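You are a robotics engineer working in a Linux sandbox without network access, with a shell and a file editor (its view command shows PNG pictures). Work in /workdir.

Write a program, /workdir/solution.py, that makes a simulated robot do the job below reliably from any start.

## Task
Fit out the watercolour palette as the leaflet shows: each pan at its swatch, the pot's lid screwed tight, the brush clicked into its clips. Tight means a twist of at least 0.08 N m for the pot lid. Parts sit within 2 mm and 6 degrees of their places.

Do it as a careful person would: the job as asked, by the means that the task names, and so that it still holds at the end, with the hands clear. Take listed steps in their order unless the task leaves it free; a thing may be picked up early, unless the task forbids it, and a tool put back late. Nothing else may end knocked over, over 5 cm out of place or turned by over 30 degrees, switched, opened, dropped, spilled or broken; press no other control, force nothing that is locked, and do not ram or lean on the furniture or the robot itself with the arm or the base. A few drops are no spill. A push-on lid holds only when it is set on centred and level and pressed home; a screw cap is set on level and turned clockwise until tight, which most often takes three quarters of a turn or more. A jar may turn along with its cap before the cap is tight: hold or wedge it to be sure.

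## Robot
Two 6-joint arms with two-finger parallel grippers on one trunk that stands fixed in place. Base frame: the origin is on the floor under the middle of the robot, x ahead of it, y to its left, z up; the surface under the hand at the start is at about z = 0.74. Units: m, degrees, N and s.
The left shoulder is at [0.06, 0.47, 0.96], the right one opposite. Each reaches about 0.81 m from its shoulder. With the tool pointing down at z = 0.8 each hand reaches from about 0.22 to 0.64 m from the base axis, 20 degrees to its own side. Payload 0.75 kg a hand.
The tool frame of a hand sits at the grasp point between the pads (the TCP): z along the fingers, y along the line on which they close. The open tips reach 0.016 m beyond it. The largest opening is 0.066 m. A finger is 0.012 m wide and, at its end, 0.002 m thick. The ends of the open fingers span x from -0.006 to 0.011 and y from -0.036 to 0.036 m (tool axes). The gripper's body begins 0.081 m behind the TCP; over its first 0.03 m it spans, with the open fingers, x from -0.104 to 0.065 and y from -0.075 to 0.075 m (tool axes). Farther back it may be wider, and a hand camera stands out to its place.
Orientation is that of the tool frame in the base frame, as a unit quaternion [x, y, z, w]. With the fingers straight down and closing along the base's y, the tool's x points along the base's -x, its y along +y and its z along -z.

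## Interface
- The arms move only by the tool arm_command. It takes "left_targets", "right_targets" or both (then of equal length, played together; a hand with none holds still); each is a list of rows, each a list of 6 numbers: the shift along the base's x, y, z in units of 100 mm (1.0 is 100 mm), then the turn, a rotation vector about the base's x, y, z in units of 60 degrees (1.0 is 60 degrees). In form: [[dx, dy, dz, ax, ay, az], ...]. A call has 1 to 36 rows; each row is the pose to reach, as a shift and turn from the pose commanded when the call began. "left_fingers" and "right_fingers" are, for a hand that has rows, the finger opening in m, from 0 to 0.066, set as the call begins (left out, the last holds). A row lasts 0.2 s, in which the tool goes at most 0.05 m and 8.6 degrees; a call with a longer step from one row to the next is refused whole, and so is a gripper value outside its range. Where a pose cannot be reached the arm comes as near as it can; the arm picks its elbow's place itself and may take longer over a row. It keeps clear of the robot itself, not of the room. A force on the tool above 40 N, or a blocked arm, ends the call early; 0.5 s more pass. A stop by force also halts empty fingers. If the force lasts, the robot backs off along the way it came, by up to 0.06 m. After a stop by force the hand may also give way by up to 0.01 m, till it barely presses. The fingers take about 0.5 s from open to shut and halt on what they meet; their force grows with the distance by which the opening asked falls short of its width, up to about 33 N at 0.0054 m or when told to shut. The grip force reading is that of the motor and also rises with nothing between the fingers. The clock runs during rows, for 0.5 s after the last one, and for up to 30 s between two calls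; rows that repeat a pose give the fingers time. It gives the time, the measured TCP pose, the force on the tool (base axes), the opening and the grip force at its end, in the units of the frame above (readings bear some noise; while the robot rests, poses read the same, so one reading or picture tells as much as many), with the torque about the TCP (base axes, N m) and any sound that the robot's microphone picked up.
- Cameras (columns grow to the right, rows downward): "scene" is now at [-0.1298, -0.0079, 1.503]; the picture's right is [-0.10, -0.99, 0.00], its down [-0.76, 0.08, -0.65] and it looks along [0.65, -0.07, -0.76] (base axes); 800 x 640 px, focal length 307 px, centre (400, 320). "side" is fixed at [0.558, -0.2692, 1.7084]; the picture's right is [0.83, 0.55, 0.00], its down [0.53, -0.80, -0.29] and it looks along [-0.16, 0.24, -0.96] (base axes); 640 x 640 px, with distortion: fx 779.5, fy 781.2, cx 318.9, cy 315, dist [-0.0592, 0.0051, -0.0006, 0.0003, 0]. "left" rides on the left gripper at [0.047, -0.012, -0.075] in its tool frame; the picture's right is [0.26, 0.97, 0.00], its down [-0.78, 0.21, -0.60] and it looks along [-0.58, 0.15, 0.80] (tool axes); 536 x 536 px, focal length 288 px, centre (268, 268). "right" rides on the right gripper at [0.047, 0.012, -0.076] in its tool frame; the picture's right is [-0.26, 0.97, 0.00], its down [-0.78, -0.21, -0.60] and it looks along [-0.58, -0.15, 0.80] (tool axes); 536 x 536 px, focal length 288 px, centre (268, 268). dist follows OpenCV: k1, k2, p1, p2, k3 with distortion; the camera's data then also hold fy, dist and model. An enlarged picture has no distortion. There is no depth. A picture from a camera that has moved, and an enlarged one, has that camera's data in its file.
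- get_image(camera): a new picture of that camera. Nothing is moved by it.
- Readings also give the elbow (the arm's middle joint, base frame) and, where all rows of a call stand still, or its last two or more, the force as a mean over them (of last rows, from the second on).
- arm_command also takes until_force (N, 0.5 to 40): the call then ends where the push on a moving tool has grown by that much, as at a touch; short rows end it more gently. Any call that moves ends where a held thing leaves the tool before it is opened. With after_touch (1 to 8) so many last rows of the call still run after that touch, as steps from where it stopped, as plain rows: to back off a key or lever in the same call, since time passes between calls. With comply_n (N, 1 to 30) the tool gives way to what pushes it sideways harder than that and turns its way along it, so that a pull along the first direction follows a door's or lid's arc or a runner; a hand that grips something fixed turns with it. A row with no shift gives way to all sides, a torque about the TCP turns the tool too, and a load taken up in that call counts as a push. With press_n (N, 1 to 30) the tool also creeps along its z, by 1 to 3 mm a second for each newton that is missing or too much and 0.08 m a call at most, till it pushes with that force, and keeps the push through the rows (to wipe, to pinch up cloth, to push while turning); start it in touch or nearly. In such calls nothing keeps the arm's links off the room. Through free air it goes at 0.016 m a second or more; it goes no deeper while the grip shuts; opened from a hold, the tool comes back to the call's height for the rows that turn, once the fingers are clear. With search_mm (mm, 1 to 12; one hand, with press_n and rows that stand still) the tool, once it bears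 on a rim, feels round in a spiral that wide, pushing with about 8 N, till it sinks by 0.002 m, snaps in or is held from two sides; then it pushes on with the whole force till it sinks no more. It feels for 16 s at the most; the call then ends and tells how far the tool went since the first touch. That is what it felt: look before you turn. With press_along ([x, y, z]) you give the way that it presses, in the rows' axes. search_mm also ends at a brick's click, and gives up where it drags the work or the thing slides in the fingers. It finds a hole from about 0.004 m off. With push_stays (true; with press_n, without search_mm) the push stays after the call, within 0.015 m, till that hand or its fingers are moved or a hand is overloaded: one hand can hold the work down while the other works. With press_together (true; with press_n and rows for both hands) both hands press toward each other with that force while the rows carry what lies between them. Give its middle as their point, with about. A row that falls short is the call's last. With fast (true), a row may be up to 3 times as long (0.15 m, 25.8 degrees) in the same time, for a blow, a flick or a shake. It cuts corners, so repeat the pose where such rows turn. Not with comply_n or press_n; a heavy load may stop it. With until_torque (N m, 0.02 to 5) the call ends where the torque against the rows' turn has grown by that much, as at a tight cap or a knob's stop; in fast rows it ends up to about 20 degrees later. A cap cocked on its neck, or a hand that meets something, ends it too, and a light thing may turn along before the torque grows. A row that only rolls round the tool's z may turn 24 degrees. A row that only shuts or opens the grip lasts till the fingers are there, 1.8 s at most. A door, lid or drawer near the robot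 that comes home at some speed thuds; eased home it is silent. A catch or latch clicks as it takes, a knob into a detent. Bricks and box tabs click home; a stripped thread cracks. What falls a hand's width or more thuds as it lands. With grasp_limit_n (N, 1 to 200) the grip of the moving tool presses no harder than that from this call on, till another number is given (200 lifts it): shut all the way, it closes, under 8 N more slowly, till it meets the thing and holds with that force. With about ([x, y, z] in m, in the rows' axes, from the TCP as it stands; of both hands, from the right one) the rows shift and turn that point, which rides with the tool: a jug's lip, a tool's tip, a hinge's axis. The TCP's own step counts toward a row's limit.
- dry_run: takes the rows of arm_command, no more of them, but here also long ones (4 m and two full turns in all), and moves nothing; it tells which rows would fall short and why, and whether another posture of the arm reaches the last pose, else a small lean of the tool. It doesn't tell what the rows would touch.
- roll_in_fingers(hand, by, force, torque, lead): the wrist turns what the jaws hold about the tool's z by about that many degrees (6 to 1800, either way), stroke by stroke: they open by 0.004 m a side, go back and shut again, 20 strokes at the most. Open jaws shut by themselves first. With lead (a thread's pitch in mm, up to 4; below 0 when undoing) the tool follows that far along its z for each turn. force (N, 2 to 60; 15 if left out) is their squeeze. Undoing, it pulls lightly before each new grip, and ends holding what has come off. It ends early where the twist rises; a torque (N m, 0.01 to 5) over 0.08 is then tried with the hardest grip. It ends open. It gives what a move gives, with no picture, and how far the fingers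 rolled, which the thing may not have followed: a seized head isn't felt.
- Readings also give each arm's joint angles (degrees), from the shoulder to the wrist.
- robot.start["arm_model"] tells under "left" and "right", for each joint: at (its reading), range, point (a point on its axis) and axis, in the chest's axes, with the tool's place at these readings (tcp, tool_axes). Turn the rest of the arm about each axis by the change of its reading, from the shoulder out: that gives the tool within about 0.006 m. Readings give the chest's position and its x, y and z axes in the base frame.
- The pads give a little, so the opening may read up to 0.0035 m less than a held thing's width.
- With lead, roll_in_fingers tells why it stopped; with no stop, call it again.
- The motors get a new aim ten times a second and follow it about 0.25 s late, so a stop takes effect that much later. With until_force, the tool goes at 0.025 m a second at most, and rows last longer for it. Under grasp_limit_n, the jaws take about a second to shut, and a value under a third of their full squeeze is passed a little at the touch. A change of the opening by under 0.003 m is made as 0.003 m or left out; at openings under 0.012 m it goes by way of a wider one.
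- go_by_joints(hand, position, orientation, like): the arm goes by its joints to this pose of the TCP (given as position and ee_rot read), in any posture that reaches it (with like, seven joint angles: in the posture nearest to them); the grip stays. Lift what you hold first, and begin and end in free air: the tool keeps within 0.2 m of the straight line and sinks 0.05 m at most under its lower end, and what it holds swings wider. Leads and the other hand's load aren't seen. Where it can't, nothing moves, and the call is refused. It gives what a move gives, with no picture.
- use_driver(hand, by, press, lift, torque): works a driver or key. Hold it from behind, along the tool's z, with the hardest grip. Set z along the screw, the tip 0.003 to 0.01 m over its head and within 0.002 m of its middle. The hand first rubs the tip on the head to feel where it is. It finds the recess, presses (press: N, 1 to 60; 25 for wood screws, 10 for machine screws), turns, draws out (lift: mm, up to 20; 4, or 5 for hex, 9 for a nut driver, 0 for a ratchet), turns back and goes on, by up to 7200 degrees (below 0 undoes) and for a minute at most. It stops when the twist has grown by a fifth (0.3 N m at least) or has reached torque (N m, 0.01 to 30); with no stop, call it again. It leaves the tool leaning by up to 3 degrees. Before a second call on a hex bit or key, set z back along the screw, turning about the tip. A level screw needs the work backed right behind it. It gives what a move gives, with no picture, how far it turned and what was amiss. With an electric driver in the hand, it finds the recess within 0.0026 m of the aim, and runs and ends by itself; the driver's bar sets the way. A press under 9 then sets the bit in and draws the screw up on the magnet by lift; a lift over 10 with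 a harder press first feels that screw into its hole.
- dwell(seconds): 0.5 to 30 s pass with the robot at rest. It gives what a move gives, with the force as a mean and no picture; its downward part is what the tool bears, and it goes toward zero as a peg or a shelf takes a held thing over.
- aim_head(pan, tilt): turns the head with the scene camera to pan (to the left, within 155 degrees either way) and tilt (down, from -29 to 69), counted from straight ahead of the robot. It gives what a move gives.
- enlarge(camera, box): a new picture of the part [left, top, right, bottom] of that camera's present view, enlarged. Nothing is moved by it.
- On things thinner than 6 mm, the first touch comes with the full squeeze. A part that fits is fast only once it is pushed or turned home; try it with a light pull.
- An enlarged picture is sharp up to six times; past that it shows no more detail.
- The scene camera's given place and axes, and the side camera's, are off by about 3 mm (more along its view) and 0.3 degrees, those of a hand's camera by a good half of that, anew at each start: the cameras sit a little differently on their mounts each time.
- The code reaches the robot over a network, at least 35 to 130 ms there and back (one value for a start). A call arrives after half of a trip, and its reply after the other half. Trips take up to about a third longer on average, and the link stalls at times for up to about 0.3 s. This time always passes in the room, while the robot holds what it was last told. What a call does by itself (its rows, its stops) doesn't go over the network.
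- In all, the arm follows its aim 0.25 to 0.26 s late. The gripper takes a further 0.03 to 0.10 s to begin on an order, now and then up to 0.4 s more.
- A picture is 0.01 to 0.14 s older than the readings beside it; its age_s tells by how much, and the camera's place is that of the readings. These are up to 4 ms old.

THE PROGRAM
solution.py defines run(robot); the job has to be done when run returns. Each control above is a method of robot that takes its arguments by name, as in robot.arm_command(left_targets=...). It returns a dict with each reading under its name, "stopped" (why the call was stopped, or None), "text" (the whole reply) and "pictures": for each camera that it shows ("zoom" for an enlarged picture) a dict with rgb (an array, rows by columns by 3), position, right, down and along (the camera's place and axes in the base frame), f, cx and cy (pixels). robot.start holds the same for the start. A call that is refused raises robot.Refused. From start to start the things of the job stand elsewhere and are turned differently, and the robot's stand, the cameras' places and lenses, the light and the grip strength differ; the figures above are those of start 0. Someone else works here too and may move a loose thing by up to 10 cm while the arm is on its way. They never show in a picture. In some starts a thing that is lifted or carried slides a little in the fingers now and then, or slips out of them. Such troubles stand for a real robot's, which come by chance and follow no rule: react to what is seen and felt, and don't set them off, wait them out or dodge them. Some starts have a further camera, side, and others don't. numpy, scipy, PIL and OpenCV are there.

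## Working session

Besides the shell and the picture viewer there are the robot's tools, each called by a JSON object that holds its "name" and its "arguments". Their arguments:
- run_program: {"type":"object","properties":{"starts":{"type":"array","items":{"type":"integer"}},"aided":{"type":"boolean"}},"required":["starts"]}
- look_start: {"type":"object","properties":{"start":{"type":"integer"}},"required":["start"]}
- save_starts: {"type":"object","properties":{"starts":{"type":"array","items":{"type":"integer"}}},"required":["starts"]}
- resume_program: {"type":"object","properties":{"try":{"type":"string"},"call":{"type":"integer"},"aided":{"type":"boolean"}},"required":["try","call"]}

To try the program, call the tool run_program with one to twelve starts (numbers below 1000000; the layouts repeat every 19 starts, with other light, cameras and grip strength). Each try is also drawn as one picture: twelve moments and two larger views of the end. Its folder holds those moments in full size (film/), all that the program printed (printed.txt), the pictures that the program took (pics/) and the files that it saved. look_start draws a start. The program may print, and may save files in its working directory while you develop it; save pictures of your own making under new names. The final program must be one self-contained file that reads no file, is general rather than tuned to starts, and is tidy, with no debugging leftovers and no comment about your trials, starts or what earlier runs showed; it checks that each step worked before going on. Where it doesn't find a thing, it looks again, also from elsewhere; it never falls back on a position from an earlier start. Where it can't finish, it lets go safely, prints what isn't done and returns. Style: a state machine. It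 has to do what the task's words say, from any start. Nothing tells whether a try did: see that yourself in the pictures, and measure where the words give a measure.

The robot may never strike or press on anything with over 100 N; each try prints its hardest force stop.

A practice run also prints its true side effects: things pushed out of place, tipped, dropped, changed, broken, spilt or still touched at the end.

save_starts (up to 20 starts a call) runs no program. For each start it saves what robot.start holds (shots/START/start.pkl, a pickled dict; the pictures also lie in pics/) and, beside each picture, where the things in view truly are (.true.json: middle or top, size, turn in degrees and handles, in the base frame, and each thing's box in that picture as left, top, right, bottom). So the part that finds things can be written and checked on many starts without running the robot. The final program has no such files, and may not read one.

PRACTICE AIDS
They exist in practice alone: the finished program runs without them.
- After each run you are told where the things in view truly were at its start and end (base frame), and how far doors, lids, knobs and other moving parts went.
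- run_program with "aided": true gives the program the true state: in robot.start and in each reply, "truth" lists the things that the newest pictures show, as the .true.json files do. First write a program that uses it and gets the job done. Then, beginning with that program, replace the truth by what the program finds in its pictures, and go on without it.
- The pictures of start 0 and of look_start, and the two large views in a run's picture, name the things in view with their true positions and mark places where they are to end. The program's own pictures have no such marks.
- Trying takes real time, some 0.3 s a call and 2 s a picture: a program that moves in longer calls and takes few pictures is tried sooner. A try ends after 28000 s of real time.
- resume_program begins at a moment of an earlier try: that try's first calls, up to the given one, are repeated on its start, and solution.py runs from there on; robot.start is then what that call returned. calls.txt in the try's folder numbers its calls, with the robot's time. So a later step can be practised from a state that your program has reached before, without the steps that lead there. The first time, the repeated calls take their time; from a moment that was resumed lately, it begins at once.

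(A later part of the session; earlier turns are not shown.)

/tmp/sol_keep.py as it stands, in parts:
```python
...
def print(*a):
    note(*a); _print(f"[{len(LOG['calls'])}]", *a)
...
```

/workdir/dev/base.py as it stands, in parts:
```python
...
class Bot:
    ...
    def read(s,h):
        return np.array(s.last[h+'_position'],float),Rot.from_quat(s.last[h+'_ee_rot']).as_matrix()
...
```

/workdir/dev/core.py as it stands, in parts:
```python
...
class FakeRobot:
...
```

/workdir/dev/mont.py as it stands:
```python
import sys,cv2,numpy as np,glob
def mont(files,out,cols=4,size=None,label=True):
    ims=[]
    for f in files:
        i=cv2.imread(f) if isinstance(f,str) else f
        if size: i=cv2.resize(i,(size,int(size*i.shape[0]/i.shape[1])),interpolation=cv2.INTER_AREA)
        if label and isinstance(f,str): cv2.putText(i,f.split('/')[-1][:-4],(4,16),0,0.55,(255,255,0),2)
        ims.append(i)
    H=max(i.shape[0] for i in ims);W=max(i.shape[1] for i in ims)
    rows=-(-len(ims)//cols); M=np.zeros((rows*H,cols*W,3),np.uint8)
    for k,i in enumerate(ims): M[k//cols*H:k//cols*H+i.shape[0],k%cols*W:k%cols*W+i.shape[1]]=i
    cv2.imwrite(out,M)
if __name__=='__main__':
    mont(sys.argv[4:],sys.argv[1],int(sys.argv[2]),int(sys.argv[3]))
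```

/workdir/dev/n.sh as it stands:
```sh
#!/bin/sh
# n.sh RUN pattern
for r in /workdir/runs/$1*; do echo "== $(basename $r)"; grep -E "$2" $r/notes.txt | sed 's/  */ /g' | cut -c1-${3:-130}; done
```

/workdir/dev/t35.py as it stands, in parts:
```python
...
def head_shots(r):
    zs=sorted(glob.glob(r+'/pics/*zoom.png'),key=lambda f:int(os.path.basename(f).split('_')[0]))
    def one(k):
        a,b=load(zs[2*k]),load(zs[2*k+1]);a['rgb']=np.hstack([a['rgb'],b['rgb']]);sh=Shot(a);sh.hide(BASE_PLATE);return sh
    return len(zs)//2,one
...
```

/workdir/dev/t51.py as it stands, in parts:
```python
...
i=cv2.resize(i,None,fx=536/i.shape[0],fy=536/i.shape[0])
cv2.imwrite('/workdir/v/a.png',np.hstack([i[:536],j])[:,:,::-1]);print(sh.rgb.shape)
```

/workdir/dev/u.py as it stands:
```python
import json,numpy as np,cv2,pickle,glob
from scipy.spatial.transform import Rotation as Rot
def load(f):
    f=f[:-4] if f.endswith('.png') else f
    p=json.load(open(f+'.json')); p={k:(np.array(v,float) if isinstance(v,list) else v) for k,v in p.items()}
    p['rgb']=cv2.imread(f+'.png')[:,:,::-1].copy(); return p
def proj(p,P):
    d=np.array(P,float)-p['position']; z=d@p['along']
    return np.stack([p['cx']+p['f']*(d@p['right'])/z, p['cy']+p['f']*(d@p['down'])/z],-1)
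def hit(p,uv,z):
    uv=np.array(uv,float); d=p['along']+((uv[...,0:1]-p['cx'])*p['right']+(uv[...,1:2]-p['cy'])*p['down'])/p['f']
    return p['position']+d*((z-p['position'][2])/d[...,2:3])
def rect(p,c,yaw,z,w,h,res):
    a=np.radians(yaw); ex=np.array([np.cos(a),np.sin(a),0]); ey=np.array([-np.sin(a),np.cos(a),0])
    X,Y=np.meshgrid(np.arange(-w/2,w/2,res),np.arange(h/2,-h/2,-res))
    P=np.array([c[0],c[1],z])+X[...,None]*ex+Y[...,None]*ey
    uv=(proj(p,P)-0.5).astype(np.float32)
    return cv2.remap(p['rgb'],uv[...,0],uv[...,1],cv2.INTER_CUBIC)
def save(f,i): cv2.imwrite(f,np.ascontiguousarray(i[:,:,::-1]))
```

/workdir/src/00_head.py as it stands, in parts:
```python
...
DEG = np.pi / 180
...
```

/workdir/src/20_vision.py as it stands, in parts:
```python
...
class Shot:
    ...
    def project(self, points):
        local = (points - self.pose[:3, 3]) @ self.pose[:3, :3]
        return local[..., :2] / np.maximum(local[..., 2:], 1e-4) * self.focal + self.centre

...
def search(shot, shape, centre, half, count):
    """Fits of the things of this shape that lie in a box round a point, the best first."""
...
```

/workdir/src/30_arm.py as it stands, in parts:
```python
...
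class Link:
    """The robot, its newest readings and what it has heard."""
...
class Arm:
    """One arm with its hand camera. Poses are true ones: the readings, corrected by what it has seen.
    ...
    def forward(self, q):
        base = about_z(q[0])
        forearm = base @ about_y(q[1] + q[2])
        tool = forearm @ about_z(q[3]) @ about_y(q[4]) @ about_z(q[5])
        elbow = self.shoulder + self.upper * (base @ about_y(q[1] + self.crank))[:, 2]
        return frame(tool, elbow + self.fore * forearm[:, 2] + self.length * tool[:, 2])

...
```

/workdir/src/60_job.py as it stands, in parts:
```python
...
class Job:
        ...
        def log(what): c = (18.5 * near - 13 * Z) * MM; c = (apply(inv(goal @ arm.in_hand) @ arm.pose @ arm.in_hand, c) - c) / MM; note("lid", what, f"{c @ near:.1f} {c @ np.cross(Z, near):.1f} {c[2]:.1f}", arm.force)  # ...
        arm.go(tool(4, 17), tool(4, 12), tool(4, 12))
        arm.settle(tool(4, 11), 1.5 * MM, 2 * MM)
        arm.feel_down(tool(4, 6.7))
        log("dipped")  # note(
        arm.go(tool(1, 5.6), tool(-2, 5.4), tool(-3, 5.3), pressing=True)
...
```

{"name": "run_program", "arguments": {"starts": [26,40,35,20,34,41,46,23], "aided": true}}

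```text
start 26: the program ran to its end; ended at 858 s after 491 calls; force stops 0; side effects: none; picture: runs/033_start26/film.png
truly, at the start (base frame, m): watercolour palette middle [0.44, -0.011, 0.748], turned -95.0 degrees; paint pan middle [0.473, 0.226, 0.747], turned -168.0 degrees; paint pan middle [0.282, 0.162, 0.747], turned -78.0 degrees; paint pan middle [0.403, 0.319, 0.747], turned 100.0 degrees; paint pan middle [0.24, 0.001, 0.747], turned 142.0 degrees; paint pan middle [0.348, 0.194, 0.747], turned -114.0 degrees; paint pan middle [0.498, 0.164, 0.747], turned 178.0 degrees; paint pan middle [0.321, 0.282, 0.747], turned -176.0 degrees; paint pan middle [0.417, 0.165, 0.747], turned 63.0 degrees; mixing dish middle [0.515, -0.26, 0.748], turned 42.0 degrees; water pot middle [0.223, -0.101, 0.759], turned 33.0 degrees; pot lid middle [0.388, -0.22, 0.746], turned 150.0 degrees; travel brush middle [0.263, -0.24, 0.752], turned -79.0 degrees; brush rest middle [0.262, -0.236, 0.746], turned -79.0 degrees; mould rib middle [0.282, 0.405, 0.747], turned -90.0 degrees; mould rib middle [0.282, 0.45, 0.747], turned -90.0 degrees
truly, at the end (base frame, m): watercolour palette middle [0.436, -0.009, 0.748], turned -95.0 degrees; paint pan middle [0.443, 0.089, 0.755], turned 85.0 degrees; paint pan middle [0.441, 0.061, 0.755], turned -95.0 degrees; paint pan middle [0.438, 0.034, 0.755], turned 85.0 degrees; paint pan middle [0.436, 0.005, 0.755], turned 85.0 degrees; paint pan middle [0.433, -0.023, 0.755], turned 85.0 degrees; paint pan middle [0.431, -0.051, 0.755], turned 85.0 degrees; paint pan middle [0.429, -0.078, 0.755], turned -95.0 degrees; paint pan middle [0.426, -0.106, 0.755], turned -95.0 degrees; mixing dish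 middle [0.387, 0.046, 0.756], turned -95.0 degrees; water pot middle [0.372, -0.079, 0.767], turned 45.0 degrees; pot lid middle [0.372, -0.079, 0.784], turned 87.0 degrees; travel brush middle [0.34, -0.005, 0.757], turned -95.0 degrees; mould rib middle [0.282, 0.405, 0.747], turned -90.0 degrees; mould rib middle [0.282, 0.45, 0.747], turned -90.0 degrees; mould rib middle [0.282, 0.495, 0.747], turned -90.0 degrees
[101] insert: dropped pan 5
[194] insert: dropped pan 7
[271] insert: dropped mixing dish
[373] insert: dropped pot
[491] The palette is fitted out.

start 40: the program ran to its end; ended at 2453 s after 1402 calls; force stops 0; side effects: none; picture: runs/033_start40/film.png
truly, at the start (base frame, m): watercolour palette middle [0.481, -0.067, 0.748], turned -91.0 degrees; paint pan middle [0.415, 0.199, 0.747], turned 132.0 degrees; paint pan middle [0.241, 0.087, 0.747], turned 2.0 degrees; paint pan middle [0.578, 0.167, 0.747], turned -164.0 degrees; paint pan middle [0.296, 0.136, 0.747], turned -78.0 degrees; paint pan middle [0.35, 0.28, 0.747], turned 170.0 degrees; paint pan middle [0.482, 0.237, 0.747], turned -26.0 degrees; paint pan middle [0.301, 0.23, 0.747], turned 86.0 degrees; paint pan middle [0.473, 0.144, 0.747], turned 116.0 degrees; mixing dish middle [0.549, -0.345, 0.748], turned 15.0 degrees; water pot middle [0.437, -0.245, 0.759], turned -172.0 degrees; pot lid middle [0.343, -0.316, 0.746], turned 96.0 degrees; travel brush middle [0.268, -0.143, 0.752], turned -77.0 degrees; brush rest middle [0.268, -0.139, 0.746], turned -77.0 degrees; mould rib middle [0.282, 0.355, 0.747], turned -90.0 degrees; palette leaflet middle [0.734, -0.106, 0.873], turned -94.0 degrees
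truly, at the end (base frame, m): watercolour palette middle [0.476, -0.065, 0.748], turned -91.0 degrees; paint pan middle [0.477, 0.033, 0.755], turned -91.0 degrees; paint pan middle [0.476, 0.005, 0.755], turned 89.0 degrees; paint pan middle [0.475, -0.023, 0.755], turned 89.0 degrees; paint pan middle [0.475, -0.051, 0.755], turned -91.0 degrees; paint pan middle [0.474, -0.078, 0.755], turned -91.0 degrees; paint pan middle [0.474, -0.106, 0.755], turned -91.0 degrees; paint pan middle [0.473, -0.134, 0.755], turned 89.0 degrees; paint pan middle [0.473, -0.163, 0.755], turned -91.0 degrees; mixing dish middle [0.424, -0.013, 0.756], turned 89.0 degrees; water pot middle [0.436, -0.225, 0.761], turned -163.0 degrees; pot lid middle [0.343, -0.316, 0.746], turned 96.0 degrees; travel brush middle [0.268, -0.143, 0.752], turned -77.0 degrees; mould rib middle [0.282, 0.445, 0.747], turned -90.0 degrees; mould rib middle [0.282, 0.4, 0.747], turned -90.0 degrees; mould rib middle [0.282, 0.49, 0.747], turned -90.0 degrees
[134] insert: dropped pan 5
[164] pick: the pan 5 lies otherwise than it seemed to
[259] insert: dropped pan 7
[372] insert: dropped pot
[483] search: the pot is nowhere to be seen
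[595] search: the pot is nowhere to be seen
[711] search: the pot is nowhere to be seen
[829] search: the pot is nowhere to be seen
[946] search: the pot is nowhere to be seen
[1068] search: the pot is nowhere to be seen
[1178] search: the pot is nowhere to be seen
[1289] search: the pot is nowhere to be seen
[1397] search: the pot is nowhere to be seen
[1402] Not done: pot, lid, brush

start 35: the program ran to its end; ended at 908 s after 548 calls; force stops 0; side effects: none; picture: runs/033_start35/film.png
truly, at the start (base frame, m): watercolour palette middle [0.46, -0.062, 0.748], turned -179.0 degrees; paint pan middle [0.422, 0.125, 0.747], turned -113.0 degrees; paint pan middle [0.337, 0.122, 0.747], turned -2.0 degrees; paint pan middle [0.592, 0.207, 0.747], turned 65.0 degrees; paint pan middle [0.258, -0.01, 0.747], turned -135.0 degrees; paint pan middle [0.34, 0.229, 0.747], turned -132.0 degrees; paint pan middle [0.579, 0.094, 0.747], turned -55.0 degrees; paint pan middle [0.284, 0.237, 0.747], turned -95.0 degrees; paint pan middle [0.486, 0.111, 0.747], turned 175.0 degrees; mixing dish middle [0.508, -0.3, 0.748], turned 117.0 degrees; water pot middle [0.355, -0.213, 0.759], turned -4.0 degrees; pot lid middle [0.419, -0.273, 0.746], turned -62.0 degrees; travel brush middle [0.236, -0.287, 0.752], turned -112.0 degrees; brush rest middle [0.238, -0.284, 0.746], turned -112.0 degrees; mould rib middle [0.282, 0.355, 0.747], turned -90.0 degrees; mould rib middle [0.282, 0.4, 0.747], turned -90.0 degrees
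truly, at the end (base frame, m): watercolour palette middle [0.451, -0.065, 0.748], turned -180.0 degrees; paint pan middle [0.549, -0.062, 0.755], turned -180.0 degrees; paint pan middle [0.521, -0.062, 0.755], turned -180.0 degrees; paint pan middle [0.493, -0.062, 0.755], turned -180.0 degrees; paint pan middle [0.465, -0.063, 0.755], turned 0.0 degrees; paint pan middle [0.437, -0.063, 0.755], turned -180.0 degrees; paint pan middle [0.409, -0.063, 0.755], turned 0.0 degrees; paint pan middle [0.381, -0.064, 0.755], turned -180.0 degrees; paint pan middle [0.353, -0.064, 0.755], turned -180.0 degrees; mixing dish middle [0.5, -0.01, 0.756], turned -180.0 degrees; water pot middle [0.375, -0.007, 0.767], turned 76.0 degrees; pot lid middle [0.375, -0.007, 0.784], turned -25.0 degrees; travel brush middle [0.446, 0.031, 0.757], turned -179.0 degrees; mould rib middle [0.282, 0.445, 0.747], turned -90.0 degrees; mould rib middle [0.282, 0.4, 0.747], turned -90.0 degrees; mould rib middle [0.282, 0.49, 0.747], turned -90.0 degrees
[138] insert: dropped pan 4
[199] insert: dropped pan 5
[250] pick: the pan 6 is not where it was
[315] insert: the left hand was stopped: out of reach
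[331] insert: the left hand was stopped: out of reach
[364] insert: the pan 8 is not seen in the hand
[395] insert: dropped mixing dish
[457] put_on: dropped lid
[548] The palette is fitted out.

start 20: the program ran to its end; ended at 1699 s after 997 calls; force stops 0; side effects: wc lid on the floor; picture: runs/033_start20/film.png
truly, at the start (base frame, m): watercolour palette middle [0.433, -0.043, 0.748], turned -95.0 degrees; paint pan middle [0.412, 0.193, 0.747], turned -73.0 degrees; paint pan middle [0.218, 0.003, 0.747], turned -108.0 degrees; paint pan middle [0.563, 0.162, 0.747], turned -163.0 degrees; paint pan middle [0.32, 0.21, 0.747], turned -88.0 degrees; paint pan middle [0.484, 0.201, 0.747], turned -176.0 degrees; paint pan middle [0.502, 0.138, 0.747], turned 81.0 degrees; paint pan middle [0.222, 0.286, 0.747], turned -81.0 degrees; paint pan middle [0.414, 0.126, 0.747], turned 151.0 degrees; mixing dish middle [0.521, -0.304, 0.748], turned 51.0 degrees; water pot middle [0.375, -0.219, 0.759], turned -59.0 degrees; pot lid middle [0.405, -0.308, 0.746], turned 126.0 degrees; travel brush middle [0.299, -0.293, 0.752], turned -80.0 degrees; brush rest middle [0.298, -0.289, 0.746], turned -80.0 degrees; mould rib middle [0.282, 0.355, 0.747], turned -90.0 degrees; mould rib middle [0.282, 0.4, 0.747], turned -90.0 degrees
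truly, at the end (base frame, m): watercolour palette middle [0.43, -0.042, 0.748], turned -94.0 degrees; paint pan middle [0.421, -0.139, 0.755], turned -94.0 degrees; paint pan middle [0.433, 0.028, 0.755], turned -94.0 degrees; paint pan middle [0.431, 0.0, 0.755], turned 86.0 degrees; paint pan middle [0.429, -0.028, 0.755], turned 86.0 degrees; paint pan middle [0.427, -0.056, 0.755], turned 86.0 degrees; paint pan middle [0.425, -0.084, 0.755], turned 85.0 degrees; paint pan middle [0.423, -0.111, 0.755], turned 86.0 degrees; paint pan middle [0.409, -0.182, 0.747], turned -104.0 degrees; mixing dish middle [0.38, 0.013, 0.756], turned -94.0 degrees; water pot middle [0.367, -0.112, 0.767], turned -144.0 degrees; pot lid middle [0.112, -0.757, 0.006], turned 171.0 degrees; travel brush middle [0.299, -0.293, 0.752], turned -80.0 degrees; mould rib middle [0.282, 0.4, 0.747], turned -90.0 degrees; mould rib middle [0.282, 0.445, 0.747], turned -90.0 degrees; mould rib middle [0.282, 0.355, 0.747], turned -90.0 degrees
[176] insert: dropped pan 6
[272] pick: the pan 7 is not where it was
[329] insert: dropped pan 8
[413] pick: the pan 8 is not where it was
[497] pick: the pan 8 is not where it was
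[589] pick: the pan 8 is not where it was
[711] put_on: dropped lid
[744] put_on: the lid is not on the pot's neck
[754] put_on: the lid has tipped in the fingers
[798] put_on: the lid is not on the pot's neck
[822] put_on: the lid is not on the pot's neck
[868] put_on: the lid is not on the pot's neck
[893] put_on: the lid is not on the pot's neck
[935] put_on: the lid is not on the pot's neck
[945] put_on: the lid has tipped in the fingers
[983] put_on: the lid is not on the pot's neck
[991] set_down: the right hand was stopped: stopped in row 6 (right hand): the held thing left the tool; the commanded pose is now the measured one
[997] Not done: lid, brush

start 34: the program ran to its end; ended at 1313 s after 841 calls; force stops 0; side effects: none; picture: runs/033_start34/film.png
truly, at the start (base frame, m): watercolour palette middle [0.439, -0.094, 0.748], turned -87.0 degrees; paint pan middle [0.412, 0.197, 0.747], turned 138.0 degrees; paint pan middle [0.254, -0.03, 0.747], turned -47.0 degrees; paint pan middle [0.493, 0.192, 0.747], turned -120.0 degrees; paint pan middle [0.41, 0.101, 0.747], turned 101.0 degrees; paint pan middle [0.249, 0.136, 0.747], turned 163.0 degrees; paint pan middle [0.573, 0.137, 0.747], turned 1.0 degrees; paint pan middle [0.318, 0.078, 0.747], turned 21.0 degrees; paint pan middle [0.494, 0.066, 0.747], turned 88.0 degrees; mixing dish middle [0.459, -0.382, 0.748], turned -24.0 degrees; water pot middle [0.387, -0.287, 0.759], turned -91.0 degrees; pot lid middle [0.33, -0.375, 0.746], turned 83.0 degrees; travel brush middle [0.246, -0.269, 0.752], turned -116.0 degrees; brush rest middle [0.249, -0.266, 0.746], turned -116.0 degrees; mould rib middle [0.282, 0.305, 0.747], turned -90.0 degrees; mould rib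 middle [0.282, 0.35, 0.747], turned -90.0 degrees
truly, at the end (base frame, m): watercolour palette middle [0.438, -0.094, 0.748], turned -87.0 degrees; paint pan middle [0.431, 0.003, 0.755], turned -87.0 degrees; paint pan middle [0.439, -0.164, 0.755], turned -87.0 degrees; paint pan middle [0.434, -0.053, 0.755], turned -87.0 degrees; paint pan middle [0.435, -0.08, 0.755], turned 92.0 degrees; paint pan middle [0.436, -0.109, 0.755], turned -87.0 degrees; paint pan middle [0.438, -0.136, 0.755], turned 93.0 degrees; paint pan middle [0.38, 0.003, 0.76], turned 128.0 degrees; paint pan middle [0.441, -0.192, 0.755], turned -87.0 degrees; mixing dish middle [0.382, -0.045, 0.765], turned -86.0 degrees; water pot middle [0.387, -0.287, 0.759], turned -91.0 degrees; pot lid middle [0.33, -0.375, 0.746], turned 83.0 degrees; travel brush middle [0.246, -0.269, 0.752], turned -116.0 degrees; mould rib middle [0.282, 0.44, 0.747], turned -90.0 degrees; mould rib middle [0.282, 0.395, 0.747], turned -90.0 degrees; mould rib middle [0.282, 0.35, 0.747], turned -90.0 degrees
[83] insert: dropped pan 4
[162] pick: the pan 6 is not where it was
[197] insert: dropped pan 7
[308] search: the pan 7 is nowhere to be seen
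[461] check: the mixing dish does not sit in its place
[498] check: the mixing dish does not sit in its place
[579] check: the mixing dish does not sit in its place
[616] check: the mixing dish does not sit in its place
[651] check: the mixing dish does not sit in its place
[684] check: the mixing dish does not sit in its place
[724] check: the mixing dish does not sit in its place
[762] check: the mixing dish does not sit in its place
[796] check: the mixing dish does not sit in its place
[834] check: the mixing dish does not sit in its place
[841] Not done: mixing dish, pot, lid, brush

start 41: the program ran to its end; ended at 2265 s after 1119 calls; force stops 0; side effects: none; picture: runs/033_start41/film.png
truly, at the start (base frame, m): watercolour palette middle [0.447, -0.09, 0.748], turned -90.0 degrees; paint pan middle [0.456, 0.126, 0.747], turned 3.0 degrees; paint pan middle [0.384, 0.109, 0.747], turned 33.0 degrees; paint pan middle [0.539, 0.137, 0.747], turned -89.0 degrees; paint pan middle [0.259, 0.038, 0.747], turned 96.0 degrees; paint pan middle [0.301, 0.199, 0.747], turned 98.0 degrees; paint pan middle [0.531, 0.063, 0.747], turned 93.0 degrees; paint pan middle [0.233, 0.148, 0.747], turned -156.0 degrees; paint pan middle [0.469, 0.069, 0.747], turned -13.0 degrees; mixing dish middle [0.51, -0.376, 0.748], turned -36.0 degrees; water pot middle [0.413, -0.305, 0.759], turned -158.0 degrees; pot lid middle [0.331, -0.279, 0.746], turned -45.0 degrees; travel brush middle [0.244, -0.284, 0.752], turned -92.0 degrees; brush rest middle [0.245, -0.28, 0.746], turned -92.0 degrees; palette leaflet middle [0.71, -0.136, 0.873], turned -92.0 degrees; mould rib middle [0.282, 0.305, 0.747], turned -90.0 degrees
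truly, at the end (base frame, m): 
[94] insert: dropped pan 4
[206] search: the pan 4 is nowhere to be seen
[320] search: the pan 4 is nowhere to be seen
[434] search: the pan 4 is nowhere to be seen
[552] search: the pan 4 is nowhere to be seen
[668] search: the pan 4 is nowhere to be seen
[788] search: the pan 4 is nowhere to be seen
[898] search: the pan 4 is nowhere to be seen
[1006] search: the pan 4 is nowhere to be seen
[1114] search: the pan 4 is nowhere to be seen
[1119] Not done: pan 4, pan 5, pan 6, pan 7, pan 8, mixing dish, pot, lid, brush

start 46: the program ran to its end; ended at 2278 s after 1155 calls; force stops 0; side effects: none; picture: runs/033_start46/film.png
truly, at the start (base frame, m): watercolour palette middle [0.452, -0.154, 0.748], turned 93.0 degrees; paint pan middle [0.484, 0.162, 0.747], turned 127.0 degrees; paint pan middle [0.259, -0.064, 0.747], turned -71.0 degrees; paint pan middle [0.499, 0.027, 0.747], turned 16.0 degrees; paint pan middle [0.269, 0.015, 0.747], turned -85.0 degrees; paint pan middle [0.289, 0.136, 0.747], turned -127.0 degrees; paint pan middle [0.553, 0.027, 0.747], turned -180.0 degrees; paint pan middle [0.218, 0.066, 0.747], turned -94.0 degrees; paint pan middle [0.445, 0.086, 0.747], turned 82.0 degrees; mixing dish middle [0.459, -0.4, 0.748], turned 52.0 degrees; water pot middle [0.341, -0.348, 0.759], turned -122.0 degrees; pot lid middle [0.314, -0.437, 0.746], turned 21.0 degrees; travel brush middle [0.246, -0.298, 0.752], turned -119.0 degrees; brush rest middle [0.249, -0.295, 0.746], turned -119.0 degrees; mould rib middle [0.282, 0.255, 0.747], turned -90.0 degrees; mould rib middle [0.282, 0.3, 0.747], turned -90.0 degrees
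truly, at the end (base frame, m): watercolour palette middle [0.45, -0.156, 0.748], turned 93.0 degrees; paint pan middle [0.457, -0.254, 0.755], turned -87.0 degrees; paint pan middle [0.455, -0.226, 0.755], turned 93.0 degrees; paint pan middle [0.454, -0.198, 0.755], turned -87.0 degrees; paint pan middle [0.35, -0.114, 0.765], turned 23.0 degrees; paint pan middle [0.289, 0.136, 0.747], turned -127.0 degrees; paint pan middle [0.553, 0.027, 0.747], turned -180.0 degrees; paint pan middle [0.218, 0.066, 0.747], turned -94.0 degrees; paint pan middle [0.445, 0.086, 0.747], turned 82.0 degrees; mixing dish middle [0.459, -0.4, 0.748], turned 52.0 degrees; water pot middle [0.341, -0.348, 0.759], turned -122.0 degrees; pot lid middle [0.314, -0.437, 0.746], turned 21.0 degrees; travel brush middle [0.246, -0.298, 0.752], turned -119.0 degrees; mould rib middle [0.282, 0.39, 0.747], turned -90.0 degrees; mould rib middle [0.282, 0.345, 0.747], turned -90.0 degrees; mould rib middle [0.282, 0.3, 0.747], turned -90.0 degrees
[89] insert: the right hand was stopped: stopped in row 9 (right hand): the held thing left the tool; the commanded pose is now the measured one
[131] insert: dropped pan 4
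[242] search: the pan 4 is nowhere to be seen
[356] search: the pan 4 is nowhere to be seen
[470] search: the pan 4 is nowhere to be seen
[588] search: the pan 4 is nowhere to be seen
[705] search: the pan 4 is nowhere to be seen
[823] search: the pan 4 is nowhere to be seen
[933] search: the pan 4 is nowhere to be seen
[1042] search: the pan 4 is nowhere to be seen
[1150] search: the pan 4 is nowhere to be seen
[1155] Not done: pan 4, pan 5, pan 6, pan 7, pan 8, mixing dish, pot, lid, brush

start 23: the program ran to its end; ended at 2401 s after 1226 calls; force stops 0; side effects: none; picture: runs/033_start23/film.png
truly, at the start (base frame, m): watercolour palette middle [0.477, -0.146, 0.748], turned -86.0 degrees; paint pan middle [0.433, 0.087, 0.747], turned -175.0 degrees; paint pan middle [0.347, 0.056, 0.747], turned -45.0 degrees; paint pan middle [0.493, 0.089, 0.747], turned 85.0 degrees; paint pan middle [0.282, -0.027, 0.747], turned -176.0 degrees; paint pan middle [0.306, 0.129, 0.747], turned 126.0 degrees; paint pan middle [0.561, 0.037, 0.747], turned 25.0 degrees; paint pan middle [0.224, 0.128, 0.747], turned -3.0 degrees; paint pan middle [0.418, 0.016, 0.747], turned -85.0 degrees; mixing dish middle [0.485, -0.342, 0.748], turned -134.0 degrees; water pot middle [0.357, -0.329, 0.759], turned -43.0 degrees; pot lid middle [0.285, -0.304, 0.746], turned 100.0 degrees; travel brush middle [0.223, -0.364, 0.752], turned -101.0 degrees; brush rest middle [0.224, -0.36, 0.746], turned -101.0 degrees; mould rib middle [0.282, 0.255, 0.747], turned -90.0 degrees; mould rib middle [0.282, 0.3, 0.747], turned -90.0 degrees
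truly, at the end (base frame, m): 
[151] insert: dropped pan 5
[203] insert: dropped pan 6
[312] search: the pan 6 is nowhere to be seen
[426] search: the pan 6 is nowhere to be seen
[541] search: the pan 6 is nowhere to be seen
[659] search: the pan 6 is nowhere to be seen
[776] search: the pan 6 is nowhere to be seen
[892] search: the pan 6 is nowhere to be seen
[1003] search: the pan 6 is nowhere to be seen
[1113] search: the pan 6 is nowhere to be seen
[1221] search: the pan 6 is nowhere to be seen
[1226] Not done: pan 6, pan 7, pan 8, mixing dish, pot, lid, brush
```

```bash
cd /workdir/dev && cat tr.py; for s in 40 20 34 41 46 23 35 26; do echo "== $s"; grep -E "DROP" ../runs/033_start$s/notes.txt; done; ./n.sh 033_start20 "plan|part|missing|pick|search|check" 170 | awk -F'[][]' '$2>=260 && $2<=640' | head -50
```

```text
# tr.py RUN name from to : truth of a thing (palette frame for pal=1) at the pictures, with notes
from core import *
r=glob.glob(f'/workdir/runs/{sys.argv[1]}*')[0];L=pickle.load(open(r+'/log.pkl','rb'));a,b=int(sys.argv[3]),int(sys.argv[4]);last=None
skip=('swatch',)
for e in L['calls'][a-1:b]:
    t=e['res'].get('truth') or []
    th=t['things'] if isinstance(t,dict) else t
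    x=[k for k in th if sys.argv[2] in k['name']];p=[k for k in th if k['name']=='watercolour palette']
    if x and e['name']=='get_image':
        if len(x)>1:
            h=e['args'].get('camera');c=e['arms'][h]['pose'][:3,3] if h in e['arms'] else np.zeros(3);x.sort(key=lambda k:norm(k['centre']-c))
        s=f"{x[0]['centre']} yaw {x[0]['yaw']} tilt {x[0]['tilt']}"
        if p: s+=f" pal {p[0]['centre'][:2]} {p[0]['yaw']} rel {apply(inv(flat(*p[0]['centre'][:2],0,p[0]['yaw']*DEG)),x[0]['centre'])[:2].round(4)*1e3}"
        if s!=last: print(f"[{e['n']}] {e['state']} T",s)
        last=s
    for n in L['notes']:
        if n.startswith(f"[{e['n']}]") and not any(k in n for k in skip): print(' '.join(n.split())[:140])
== 40
[131] DROP pan 5 [-10.5  -56.02  38.88]
[256] DROP pan 7 [ 13.69 -90.06  38.13]
[369] DROP pot [132.42 -46.29  58.49]
== 20
[173] DROP pan 6 [-93.03  30.85  39.9 ]
[326] DROP pan 8 [ 86.13 -13.89  30.91]
[708] DROP lid [103.79 -84.97  58.59]
== 34
[80] DROP pan 4 [-103.99  -10.95   40.9 ]
[194] DROP pan 7 [-21.48 -27.03  30.37]
== 41
[91] DROP pan 4 [ -88.6  -117.6    41.15]
== 46
[128] DROP pan 4 [47.57 98.04 39.76]
== 23
[148] DROP pan 5 [ -95.26 -110.18   36.42]
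[200] DROP pan 6 [ -91.3  -117.36   36.85]
== 35
[135] DROP pan 4 [-10.72  -1.99  40.98]
[196] DROP pan 5 [ 86.82 -29.83  38.02]
[392] DROP mixing dish [-61.51  89.35  34.35]
[454] DROP lid [72.3  89.13 52.16]
== 26
[98] DROP pan 5 [-133.53  -75.51   39.95]
[191] DROP pan 7 [-116.6  -105.02   33.03]
[268] DROP mixing dish [104.26  29.59  42.35]
[370] DROP pot [  93.99 -124.33   48.19]
[268] plan pan 7 right lean 0 x0 cost 0.0 [291.15 20.1 753.5 ] 
[272] pick: the pan 7 is not where it was
[279] survey missing []
[279] plan pan 7 right lean 0 x0 cost 1.4 [268.17 68.14 753.32] 
[282] part pan 7 ['1.00'] [267.7 68.33 754.2 ] tilt 1 [15. 9. 11. 26. 27. 28. 0. 14.]
[284] part pan 7 ['0.96'] [267.53 68.14 754.11] tilt 0 [11. 7. 9. 20. 21. 21. 0. 7.]
[299] check pan 7 1.00 [-0.31 0.26 -0.12] 0.3
[299] plan pan 8 left lean 0 x0 cost 4.0 [413.14 125.45 753.04] relay
[303] part pan 8 ['1.00'] [413.74 126.6 752.87] tilt 1 [29. 29. 29. 25. 27. 25. 26. 0.]
[306] part pan 8 ['1.00'] [413.6 126.39 753.08] tilt 0 [25. 26. 26. 22. 24. 22. 23. 0.]
[317] plan pan 8 right lean 0 x0 cost 0.0 [290.39 20.21 753.5 ] 
[321] part pan 8 ['1.00'] [289.89 19.47 754.06] tilt 0 [24. 25. 25. 22. 24. 22. 22. 0.]
[323] part pan 8 ['0.86'] [290.03 19.21 753.93] tilt 0 [22. 23. 23. 20. 22. 20. 20. 0.]
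[334] survey missing ['pan 8']
[408] plan pan 8 right lean 10 x0 cost 0.1 [ 423.47 -111.31 766.29] 
[411] part pan 8 ['1.00'] [ 423.99 -109.19 762.11] tilt 1 [22. 12. 16. 40. 38. 41. 0. 28.]
[413] pick: the pan 8 is not where it was
[420] survey missing ['pan 8']
[489] plan pan 8 right lean -10 x0 cost 1.3 [ 425.47 -107. 764.62] 
[494] part pan 8 ['1.00'] [ 423.71 -109.28 761.54] tilt 0 [16. 10. 13. 30. 31. 32. 0. 17.]
[497] pick: the pan 8 is not where it was
[504] survey missing ['pan 8']
[581] plan pan 8 right lean 20 x0 cost 0.4 [ 424.16 -112.06 765.46] 
[585] part pan 8 ['1.00'] [ 423.46 -108.73 762.39] tilt 1 [19. 11. 13. 33. 33. 35. 0. 21.]
[589] pick: the pan 8 is not where it was
[596] survey missing ['pan 8']
[632] plan pan 8 right lean 27 x0 cost 1.2 [437.45 63.35 767.34] 
[637] part pan 8 ['1.00'] [437.75 58.92 763.68] tilt 0 [ 0. 30. 56. 70. 57. 66. 35. 64.]
```

```bash
cd /workdir/dev && cat > t53.py <<'E'
from t35 import *
import re
ims=[]
for s in (40,20,34,41,46,23,35,26):
    r=f'/workdir/runs/033_start{s}';n,one=head_shots(r);L=pickle.load(open(r+'/log.pkl','rb'))
    en=[e['n'] for e in L['calls'] if e['name']=='enlarge'][1::2]
    for l in L['notes']:
        m=re.match(r'\[(\d+)\] DROP (.*?) \[',l)
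        if not m: continue
        c=int(m.group(1));k=next(i for i,x in enumerate(en) if x>c);sh=one(k)
        p=L['calls'][c-1]['arms'];p=[a['pose'] for a in p.values() if a['held']][0][:3,3]*[1,1,0]+[0,0,.755]
        u,v=sh.project(p).astype(int);i=cv2.copyMakeBorder(sh.rgb.astype(np.uint8),100,100,100,100,0)[v+20:v+180,u+20:u+180]
        i=np.ascontiguousarray(cv2.resize(i,(240,240),interpolation=cv2.INTER_CUBIC)[:,:,::-1]);cv2.putText(i,f"{s} {m.group(2)}",(3,14),0,.5,(0,255,255),1);ims.append(i)
ims+=[ims[0]*0]*(-len(ims)%6)
cv2.imwrite('/workdir/v/a.png',np.vstack([np.hstack(ims[i:i+6]) for i in range(0,len(ims),6)]))
E
python3 t53.py
```

```text
(no output)
```

View /workdir/v/a.png

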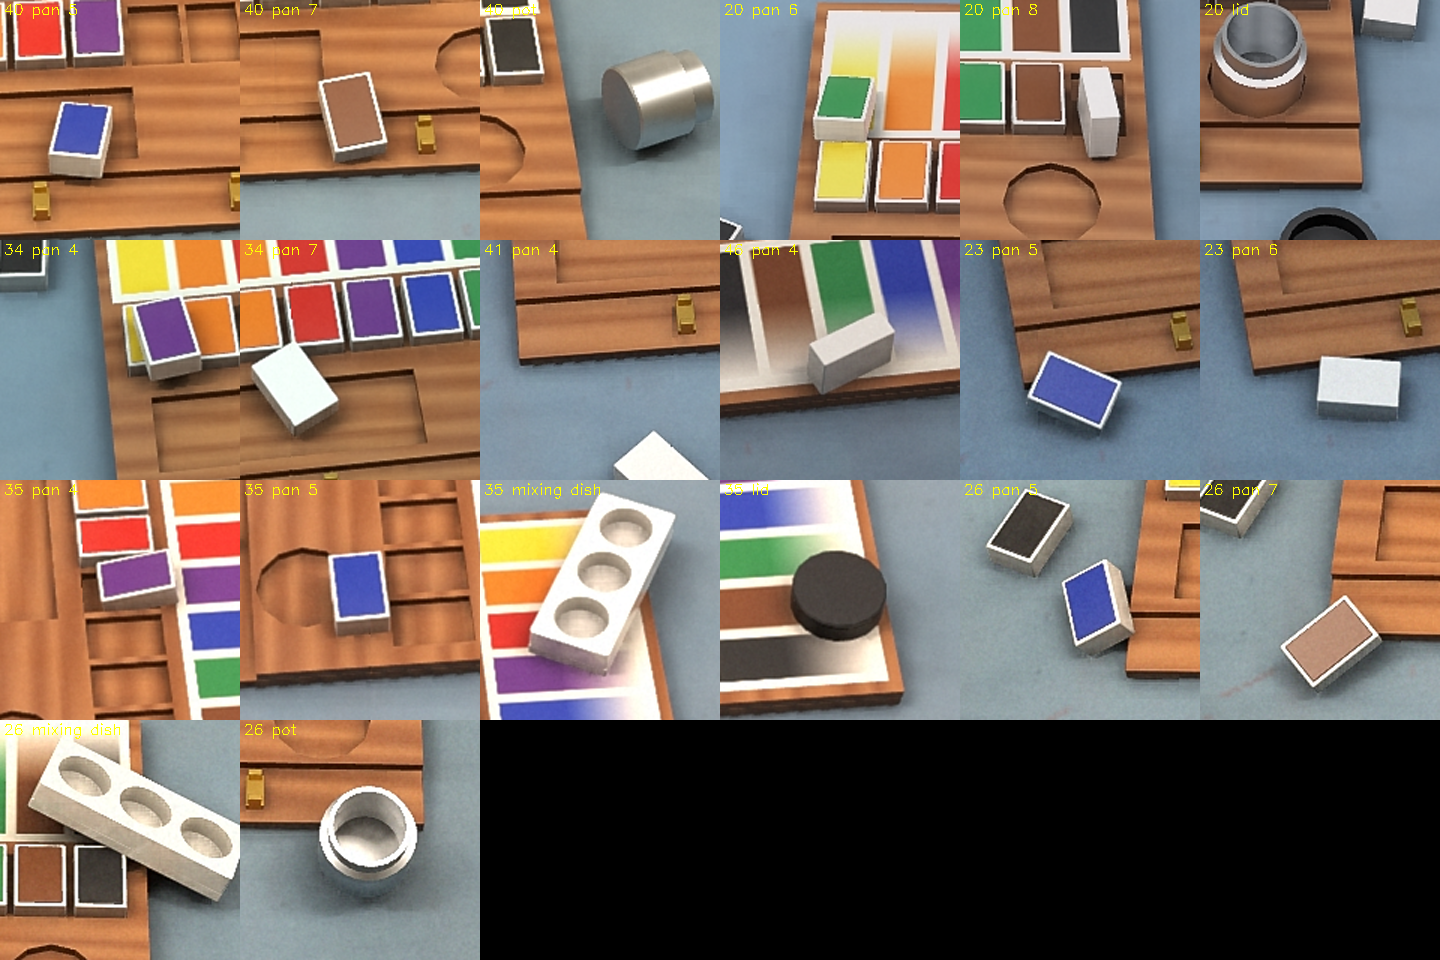

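```bash
cd /workdir/dev && ./n.sh 033_start35 "." 150 | awk -F'[][]' '$2>=300 && $2<=385'; cat t48.py; for r in ../runs/033*; do grep -h "inserted" $r/notes.txt; done | tr -d '[]' | awk '{h=$5; n++; if(h>3.3) b++} END {print n,b}'; grep -h swatch ../runs/033*/notes.txt | awk '{c=0; for(i=3;i<=10;i++) if($i>8) c++; k[c]++} END {for(c in k) print "mismatching swatches",c,k[c]}'
```

```text
[301] part pan 8 ['1.00'] [483.82 109.7 754.16] tilt 0 [27. 25. 27. 27. 32. 29. 21. 0.]
[304] part pan 8 ['0.96'] [483.89 109.69 753.83] tilt 0 [28. 27. 28. 28. 33. 30. 23. 0.]
[309] in hand pan 8 0.97 0.71 [ 0.03 0.03 0.03 0.25 0.45 -0.01]
[309] swatch 0 0 0 0 0 0 0 0 1.00 0.17 [ 0.28 0.33 0.15 0.09 -0.35 -0.02]
[313] in hand pan 8 0.92 0.71 [-0.01 0.03 -0.13 0.17 0.72 0.12]
[313] swatch 0 0 0 0 0 0 0 0 1.00 0.21 [-0.29 -0.4 -0.55 -0.1 -0.18 0.02]
[315] insert: the left hand was stopped: out of reach
[323] survey missing ['pan 8']
[323] plan pan 8 left lean 20 x0 cost 1.4 None 
[326] in hand pan 8 1.00 0.71 [-0.05 0.02 0.07 0.15 -0.56 0.02]
[326] swatch 0 0 0 0 0 0 0 0 1.00 0.16 [-1.35 1.96 0.2 0.07 -0.26 -0.11]
[328] in hand pan 8 0.96 0.71 [-0.08 0.02 0.02 0.17 0.58 0.07]
[328] swatch 0 0 0 0 0 0 0 0 1.00 0.20 [-0.11 -0.52 0.15 -0.04 -0.08 0.18]
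[331] insert: the left hand was stopped: out of reach
[339] survey missing ['pan 8']
[339] plan pan 8 left lean 20 x0 cost 4.4 None relay
[350] plan pan 8 right lean 0 x0 cost 0.0 [289.88 -0.35 753.5 ] 
[354] part pan 8 ['1.00'] [287.42 4.85 753.64] tilt 0 [23. 23. 23. 21. 23. 21. 20. 0.]
[357] part pan 8 ['1.00'] [287.45 4.97 753.54] tilt 0 [21. 21. 21. 18. 21. 19. 18. 0.]
[364] in hand pan 8 0.49 0.68 [-0.25 0.06 -1.54 0.13 -6.05 0.03]
[364] insert: the pan 8 is not seen in the hand
[371] survey missing ['pan 8']
[371] plan pan 8 right lean 0 x0 cost 0.0 None 
[374] in hand pan 8 0.50 0.67 [ 0.09 0.01 -2.81 0.22 -3.59 0.07]
[374] swatch 0 0 0 0 0 0 0 0 1.00 0.13 [-1.07 0.23 -1. -0.08 -0.56 -0.03]
[376] in hand pan 8 0.97 0.69 [-0.67 0.07 1.77 0.09 3.54 0.06]
[376] swatch 0 0 0 0 0 0 0 0 1.00 0.12 [ 0.05 -0.28 -0.23 -0.2 -0.31 0.06]
[380] inserted [ 0.46 0.63 0.7 -0.03 0.04 -0.11] 7.4
[383] swatch 0 0 0 0 0 0 0 0 1.00 0.19 [ 0.62 0.75 -0.19 0.01 -0.29 0.21]
[383] check pan 8 1.00 [-0.15 -0.23 0.07] 1.1
[383] plan mixing dish right lean 27 x0 cost 1.1 [ 502.18 -299.91 755.75] 
import glob,re,numpy as np,collections
np.set_printoptions(precision=1,suppress=True,linewidth=200)
C=collections.defaultdict(list);nums=lambda s:[float(x) for x in re.findall(r'-?\d+\.\d*',s)]
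rows=[]
for f in sorted(glob.glob('/workdir/runs/02[59]*/notes.txt')+glob.glob('/workdir/runs/031*/notes.txt')):
    if 'start41' in f: continue
    ls=open(f).read().split('\n');first=False
    for i,l in enumerate(ls):
        m=re.search(r'plan (pan \d|mixing dish|pot) (\w+) lean (\S+)',l)
        if m: part,hand,lean=m.groups();first=True
        if ' inserted ' in l:
            v=nums(l.split('inserted')[1])
            if first: C[part].append(v[2]);C[hand].append(v[2]);C['lean '+lean].append(v[2]);C[f.split('/')[-2]].append(v[2])
            nx=[x for x in ls[i+1:i+2] if 'in hand' in x]
            if nx and first: rows.append(v[:3]+nums(nx[0].split('[')[2]))
            first=False
for k in sorted(C): print(k,len(C[k]),f"{np.mean(np.array(C[k])>3):.2f}",end=' | ')
print();print(np.array(rows))
80 22
mismatching swatches 0 227
```

```bash
cd /workdir/dev && cat > t54.py <<'E'
import glob,re,sys,numpy as np
nums=lambda s:[float(x) for x in re.findall(r'-?\d+\.\d*',s)]
for f in sorted(glob.glob(f'/workdir/runs/{sys.argv[1]}*/notes.txt')):
    out=[]
    for l in open(f).read().split('\n'):
        m=re.search(r'plan (pan \d|mixing dish|pot) (\w+) lean (\S+)',l)
        if m: part=m.group(1)[-1]+m.group(2)[0];first=True
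        if ' inserted ' in l:
            v=nums(l.split('inserted')[1]);out.append((f"| {part} " if first else "")+f"{v[2]:.1f}");first=False
        if 'does not sit' in l: out.append('X')
    print(f.split('/')[-2],' '.join(out))
E
python3 t54.py 033; python3 show.py 033_start35 357 376 1 4
```

```text
033_start20 | 1l 0.5 | 2l 1.2 | 3l 0.6 | 4l 2.4 | 5l 1.8 | 6l 4.3 0.9 | 7r 3.0 | 8r 0.6 | hr 2.4 | tr 0.6
033_start23 | 1l 0.4 | 2r 0.2 | 3r 2.0 | 4r 0.7 | 5r 1.5
033_start26 | 1l 1.3 | 2l 0.7 | 3l 0.4 | 4r 1.0 | 5l 1.8 | 6l 1.2 | 7r 0.7 | 8r 1.8 | hr 1.1 | tr 0.3
033_start34 | 1l 3.0 | 2r 0.1 | 3l 1.0 | 4r 0.7 | 5l 3.6 0.0 | 6r 0.5 | 7r -0.2 | 8r -0.3 | hr 18.6 18.7 X | hr 3.9 12.7 X | hr 7.1 9.5 X | hl 10.0 9.4 X | hl 9.1 8.7 X | hr 9.3 9.3 X | hr 8.2 9.0 X | hl 8.9 9.4 X | hr 8.8 9.9 X | hr 9.3 9.1 X
033_start35 | 1r 2.3 | 2r 0.8 | 3r -0.1 | 4r 1.5 | 5r 0.5 | 6r 2.8 | 7l 0.3 | 8r 0.7 | hr 0.4 | tr 1.2
033_start40 | 1l 1.0 | 2l 0.7 | 3l 0.3 | 4r 2.6 | 5r 2.0 | 6r 0.3 | 7r 0.8 | 8r 0.8 | hr 0.8
033_start41 | 1l 1.0 | 2l 0.7 | 3l 1.0
033_start46 | 1r 1.2 | 2r 1.2 | 3r 0.7
```

View /workdir/v/a.png

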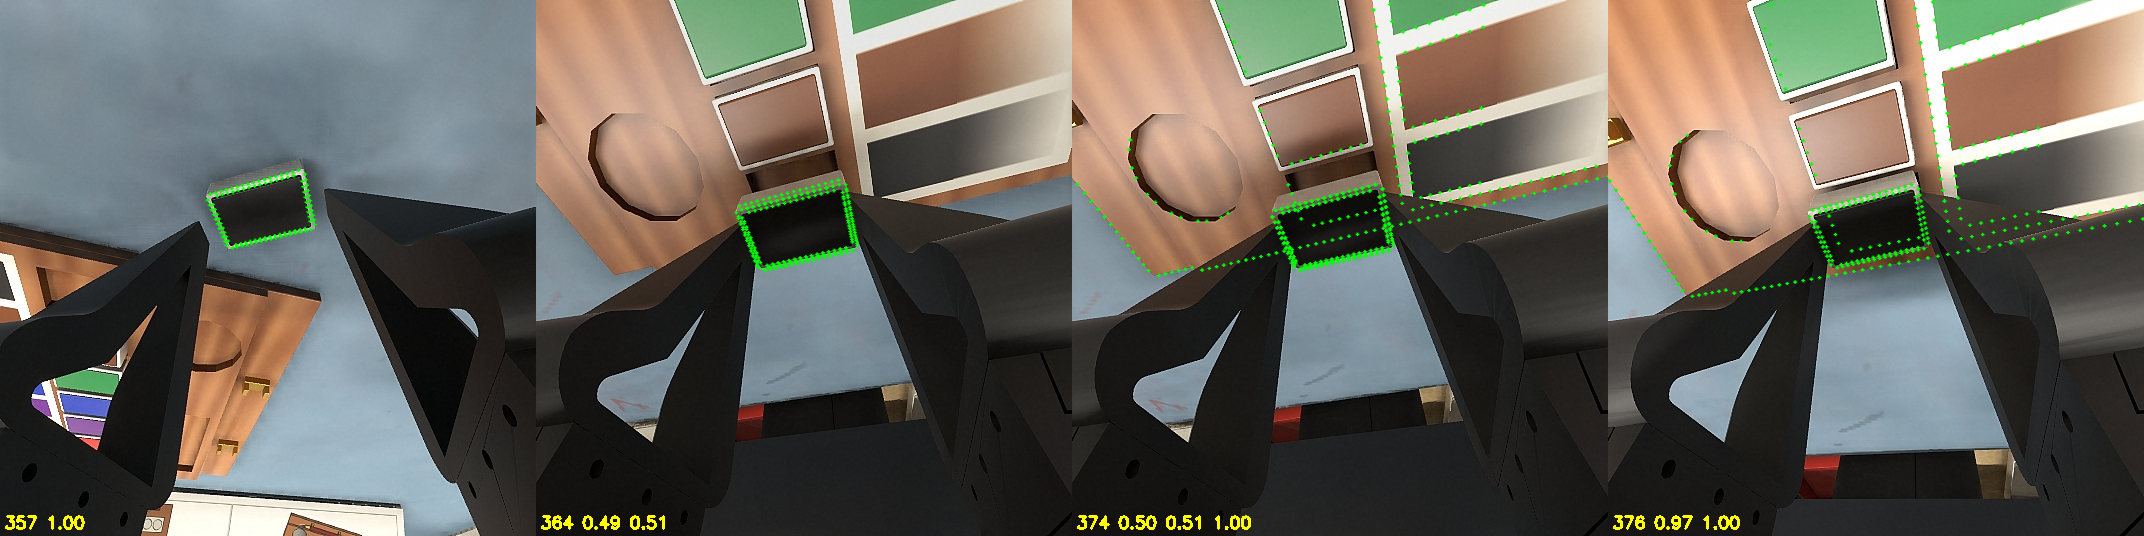

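```bash
cd /workdir/dev && cat > t55.py <<'E'
from core import *
import re
A={h:Arm(Link(FakeRobot(0)),h) for h in('left','right')};rows=[]
for f in sorted(glob.glob('/workdir/runs/0[23]*/log.pkl')):
    if int(f.split('/')[-2][:3])<25: continue
    L=pickle.load(open(f,'rb'))
    for e in L['calls']:
        for h in A:
            if h+'_targets' in e['args'] and 'arms' in e:
                q=e['arms'][h]['q'];T=A[h].forward(q);w=T[:3,3]-A[h].length*T[:3,2]
                rows.append(((-q[0] if h=='left' else q[0])/DEG,*w,T[2,3],'body' in e['res']['text'].split('out of reach')[-1][:120] and 'out of reach' in e['res']['text'],f.split('/')[-2],e['n'],e['state']))
rows.sort(key=lambda r:-r[0]);seen=set()
for r in rows[:400]:
    k=(r[6],r[8],r[5])
    if k in seen: continue
    seen.add(k);print(np.round(r[:5],3),*r[5:])
    if len(seen)>24: break
print(A['left'].length)
E
python3 t55.py
```

```text
[75.29  0.2  -0.07  1.05  0.89] False 031_start35 9 calibrate
[75.28  0.2  -0.07  1.04  0.89] False 033_start35 9 calibrate
[75.24  0.2  -0.07  1.05  0.89] False 029_start35 9 calibrate
[75.23  0.21 -0.1   1.05  0.88] False 031_start43 9 calibrate
[74.22  0.22 -0.09  1.05  0.88] False 029_start34 9 calibrate
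[74.21  0.22 -0.09  1.05  0.88] False 033_start34 9 calibrate
[74.16  0.22 -0.1   1.05  0.88] False 031_start48 9 calibrate
[74.07  0.22 -0.1   1.05  0.88] False 029_start29 9 calibrate
[73.86  0.22 -0.09  1.05  0.88] False 029_start22 9 calibrate
[73.81  0.22 -0.09  1.05  0.88] False 033_start41 9 calibrate
[73.78  0.22 -0.09  1.05  0.88] False 031_start41 9 calibrate
[73.44  0.22  0.07  0.97  0.8 ] False 033_start26 201 pick
[72.98  0.21 -0.01  1.1   0.9 ] False 031_start48 97 search
[72.77  0.23 -0.07  0.95  0.78] True 031_start35 340 insert
[72.73  0.23 -0.07  0.99  0.81] False 031_start35 341 recover
[72.36  0.21 -0.01  1.11  0.91] False 033_start26 291 search
[72.29  0.22 -0.04  1.09  0.9 ] False 029_start31 9 calibrate
[72.22  0.21 -0.01  1.11  0.91] False 029_start29 90 search
[72.2   0.23 -0.04  1.09  0.9 ] False 031_start31 9 calibrate
[72.18  0.21 -0.01  1.11  0.91] False 033_start40 276 search
[71.99  0.23 -0.07  0.94  0.79] False 031_start35 319 insert
[71.97  0.23 -0.06  0.99  0.82] False 033_start35 332 recover
[71.86  0.23 -0.06  0.96  0.79] False 033_start35 327 insert
[71.82  0.24  0.08  0.99  0.8 ] False 031_start46 112 pick
[71.8   0.24  0.07  0.98  0.8 ] False 029_start36 220 pick
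0.19972796499238657
```

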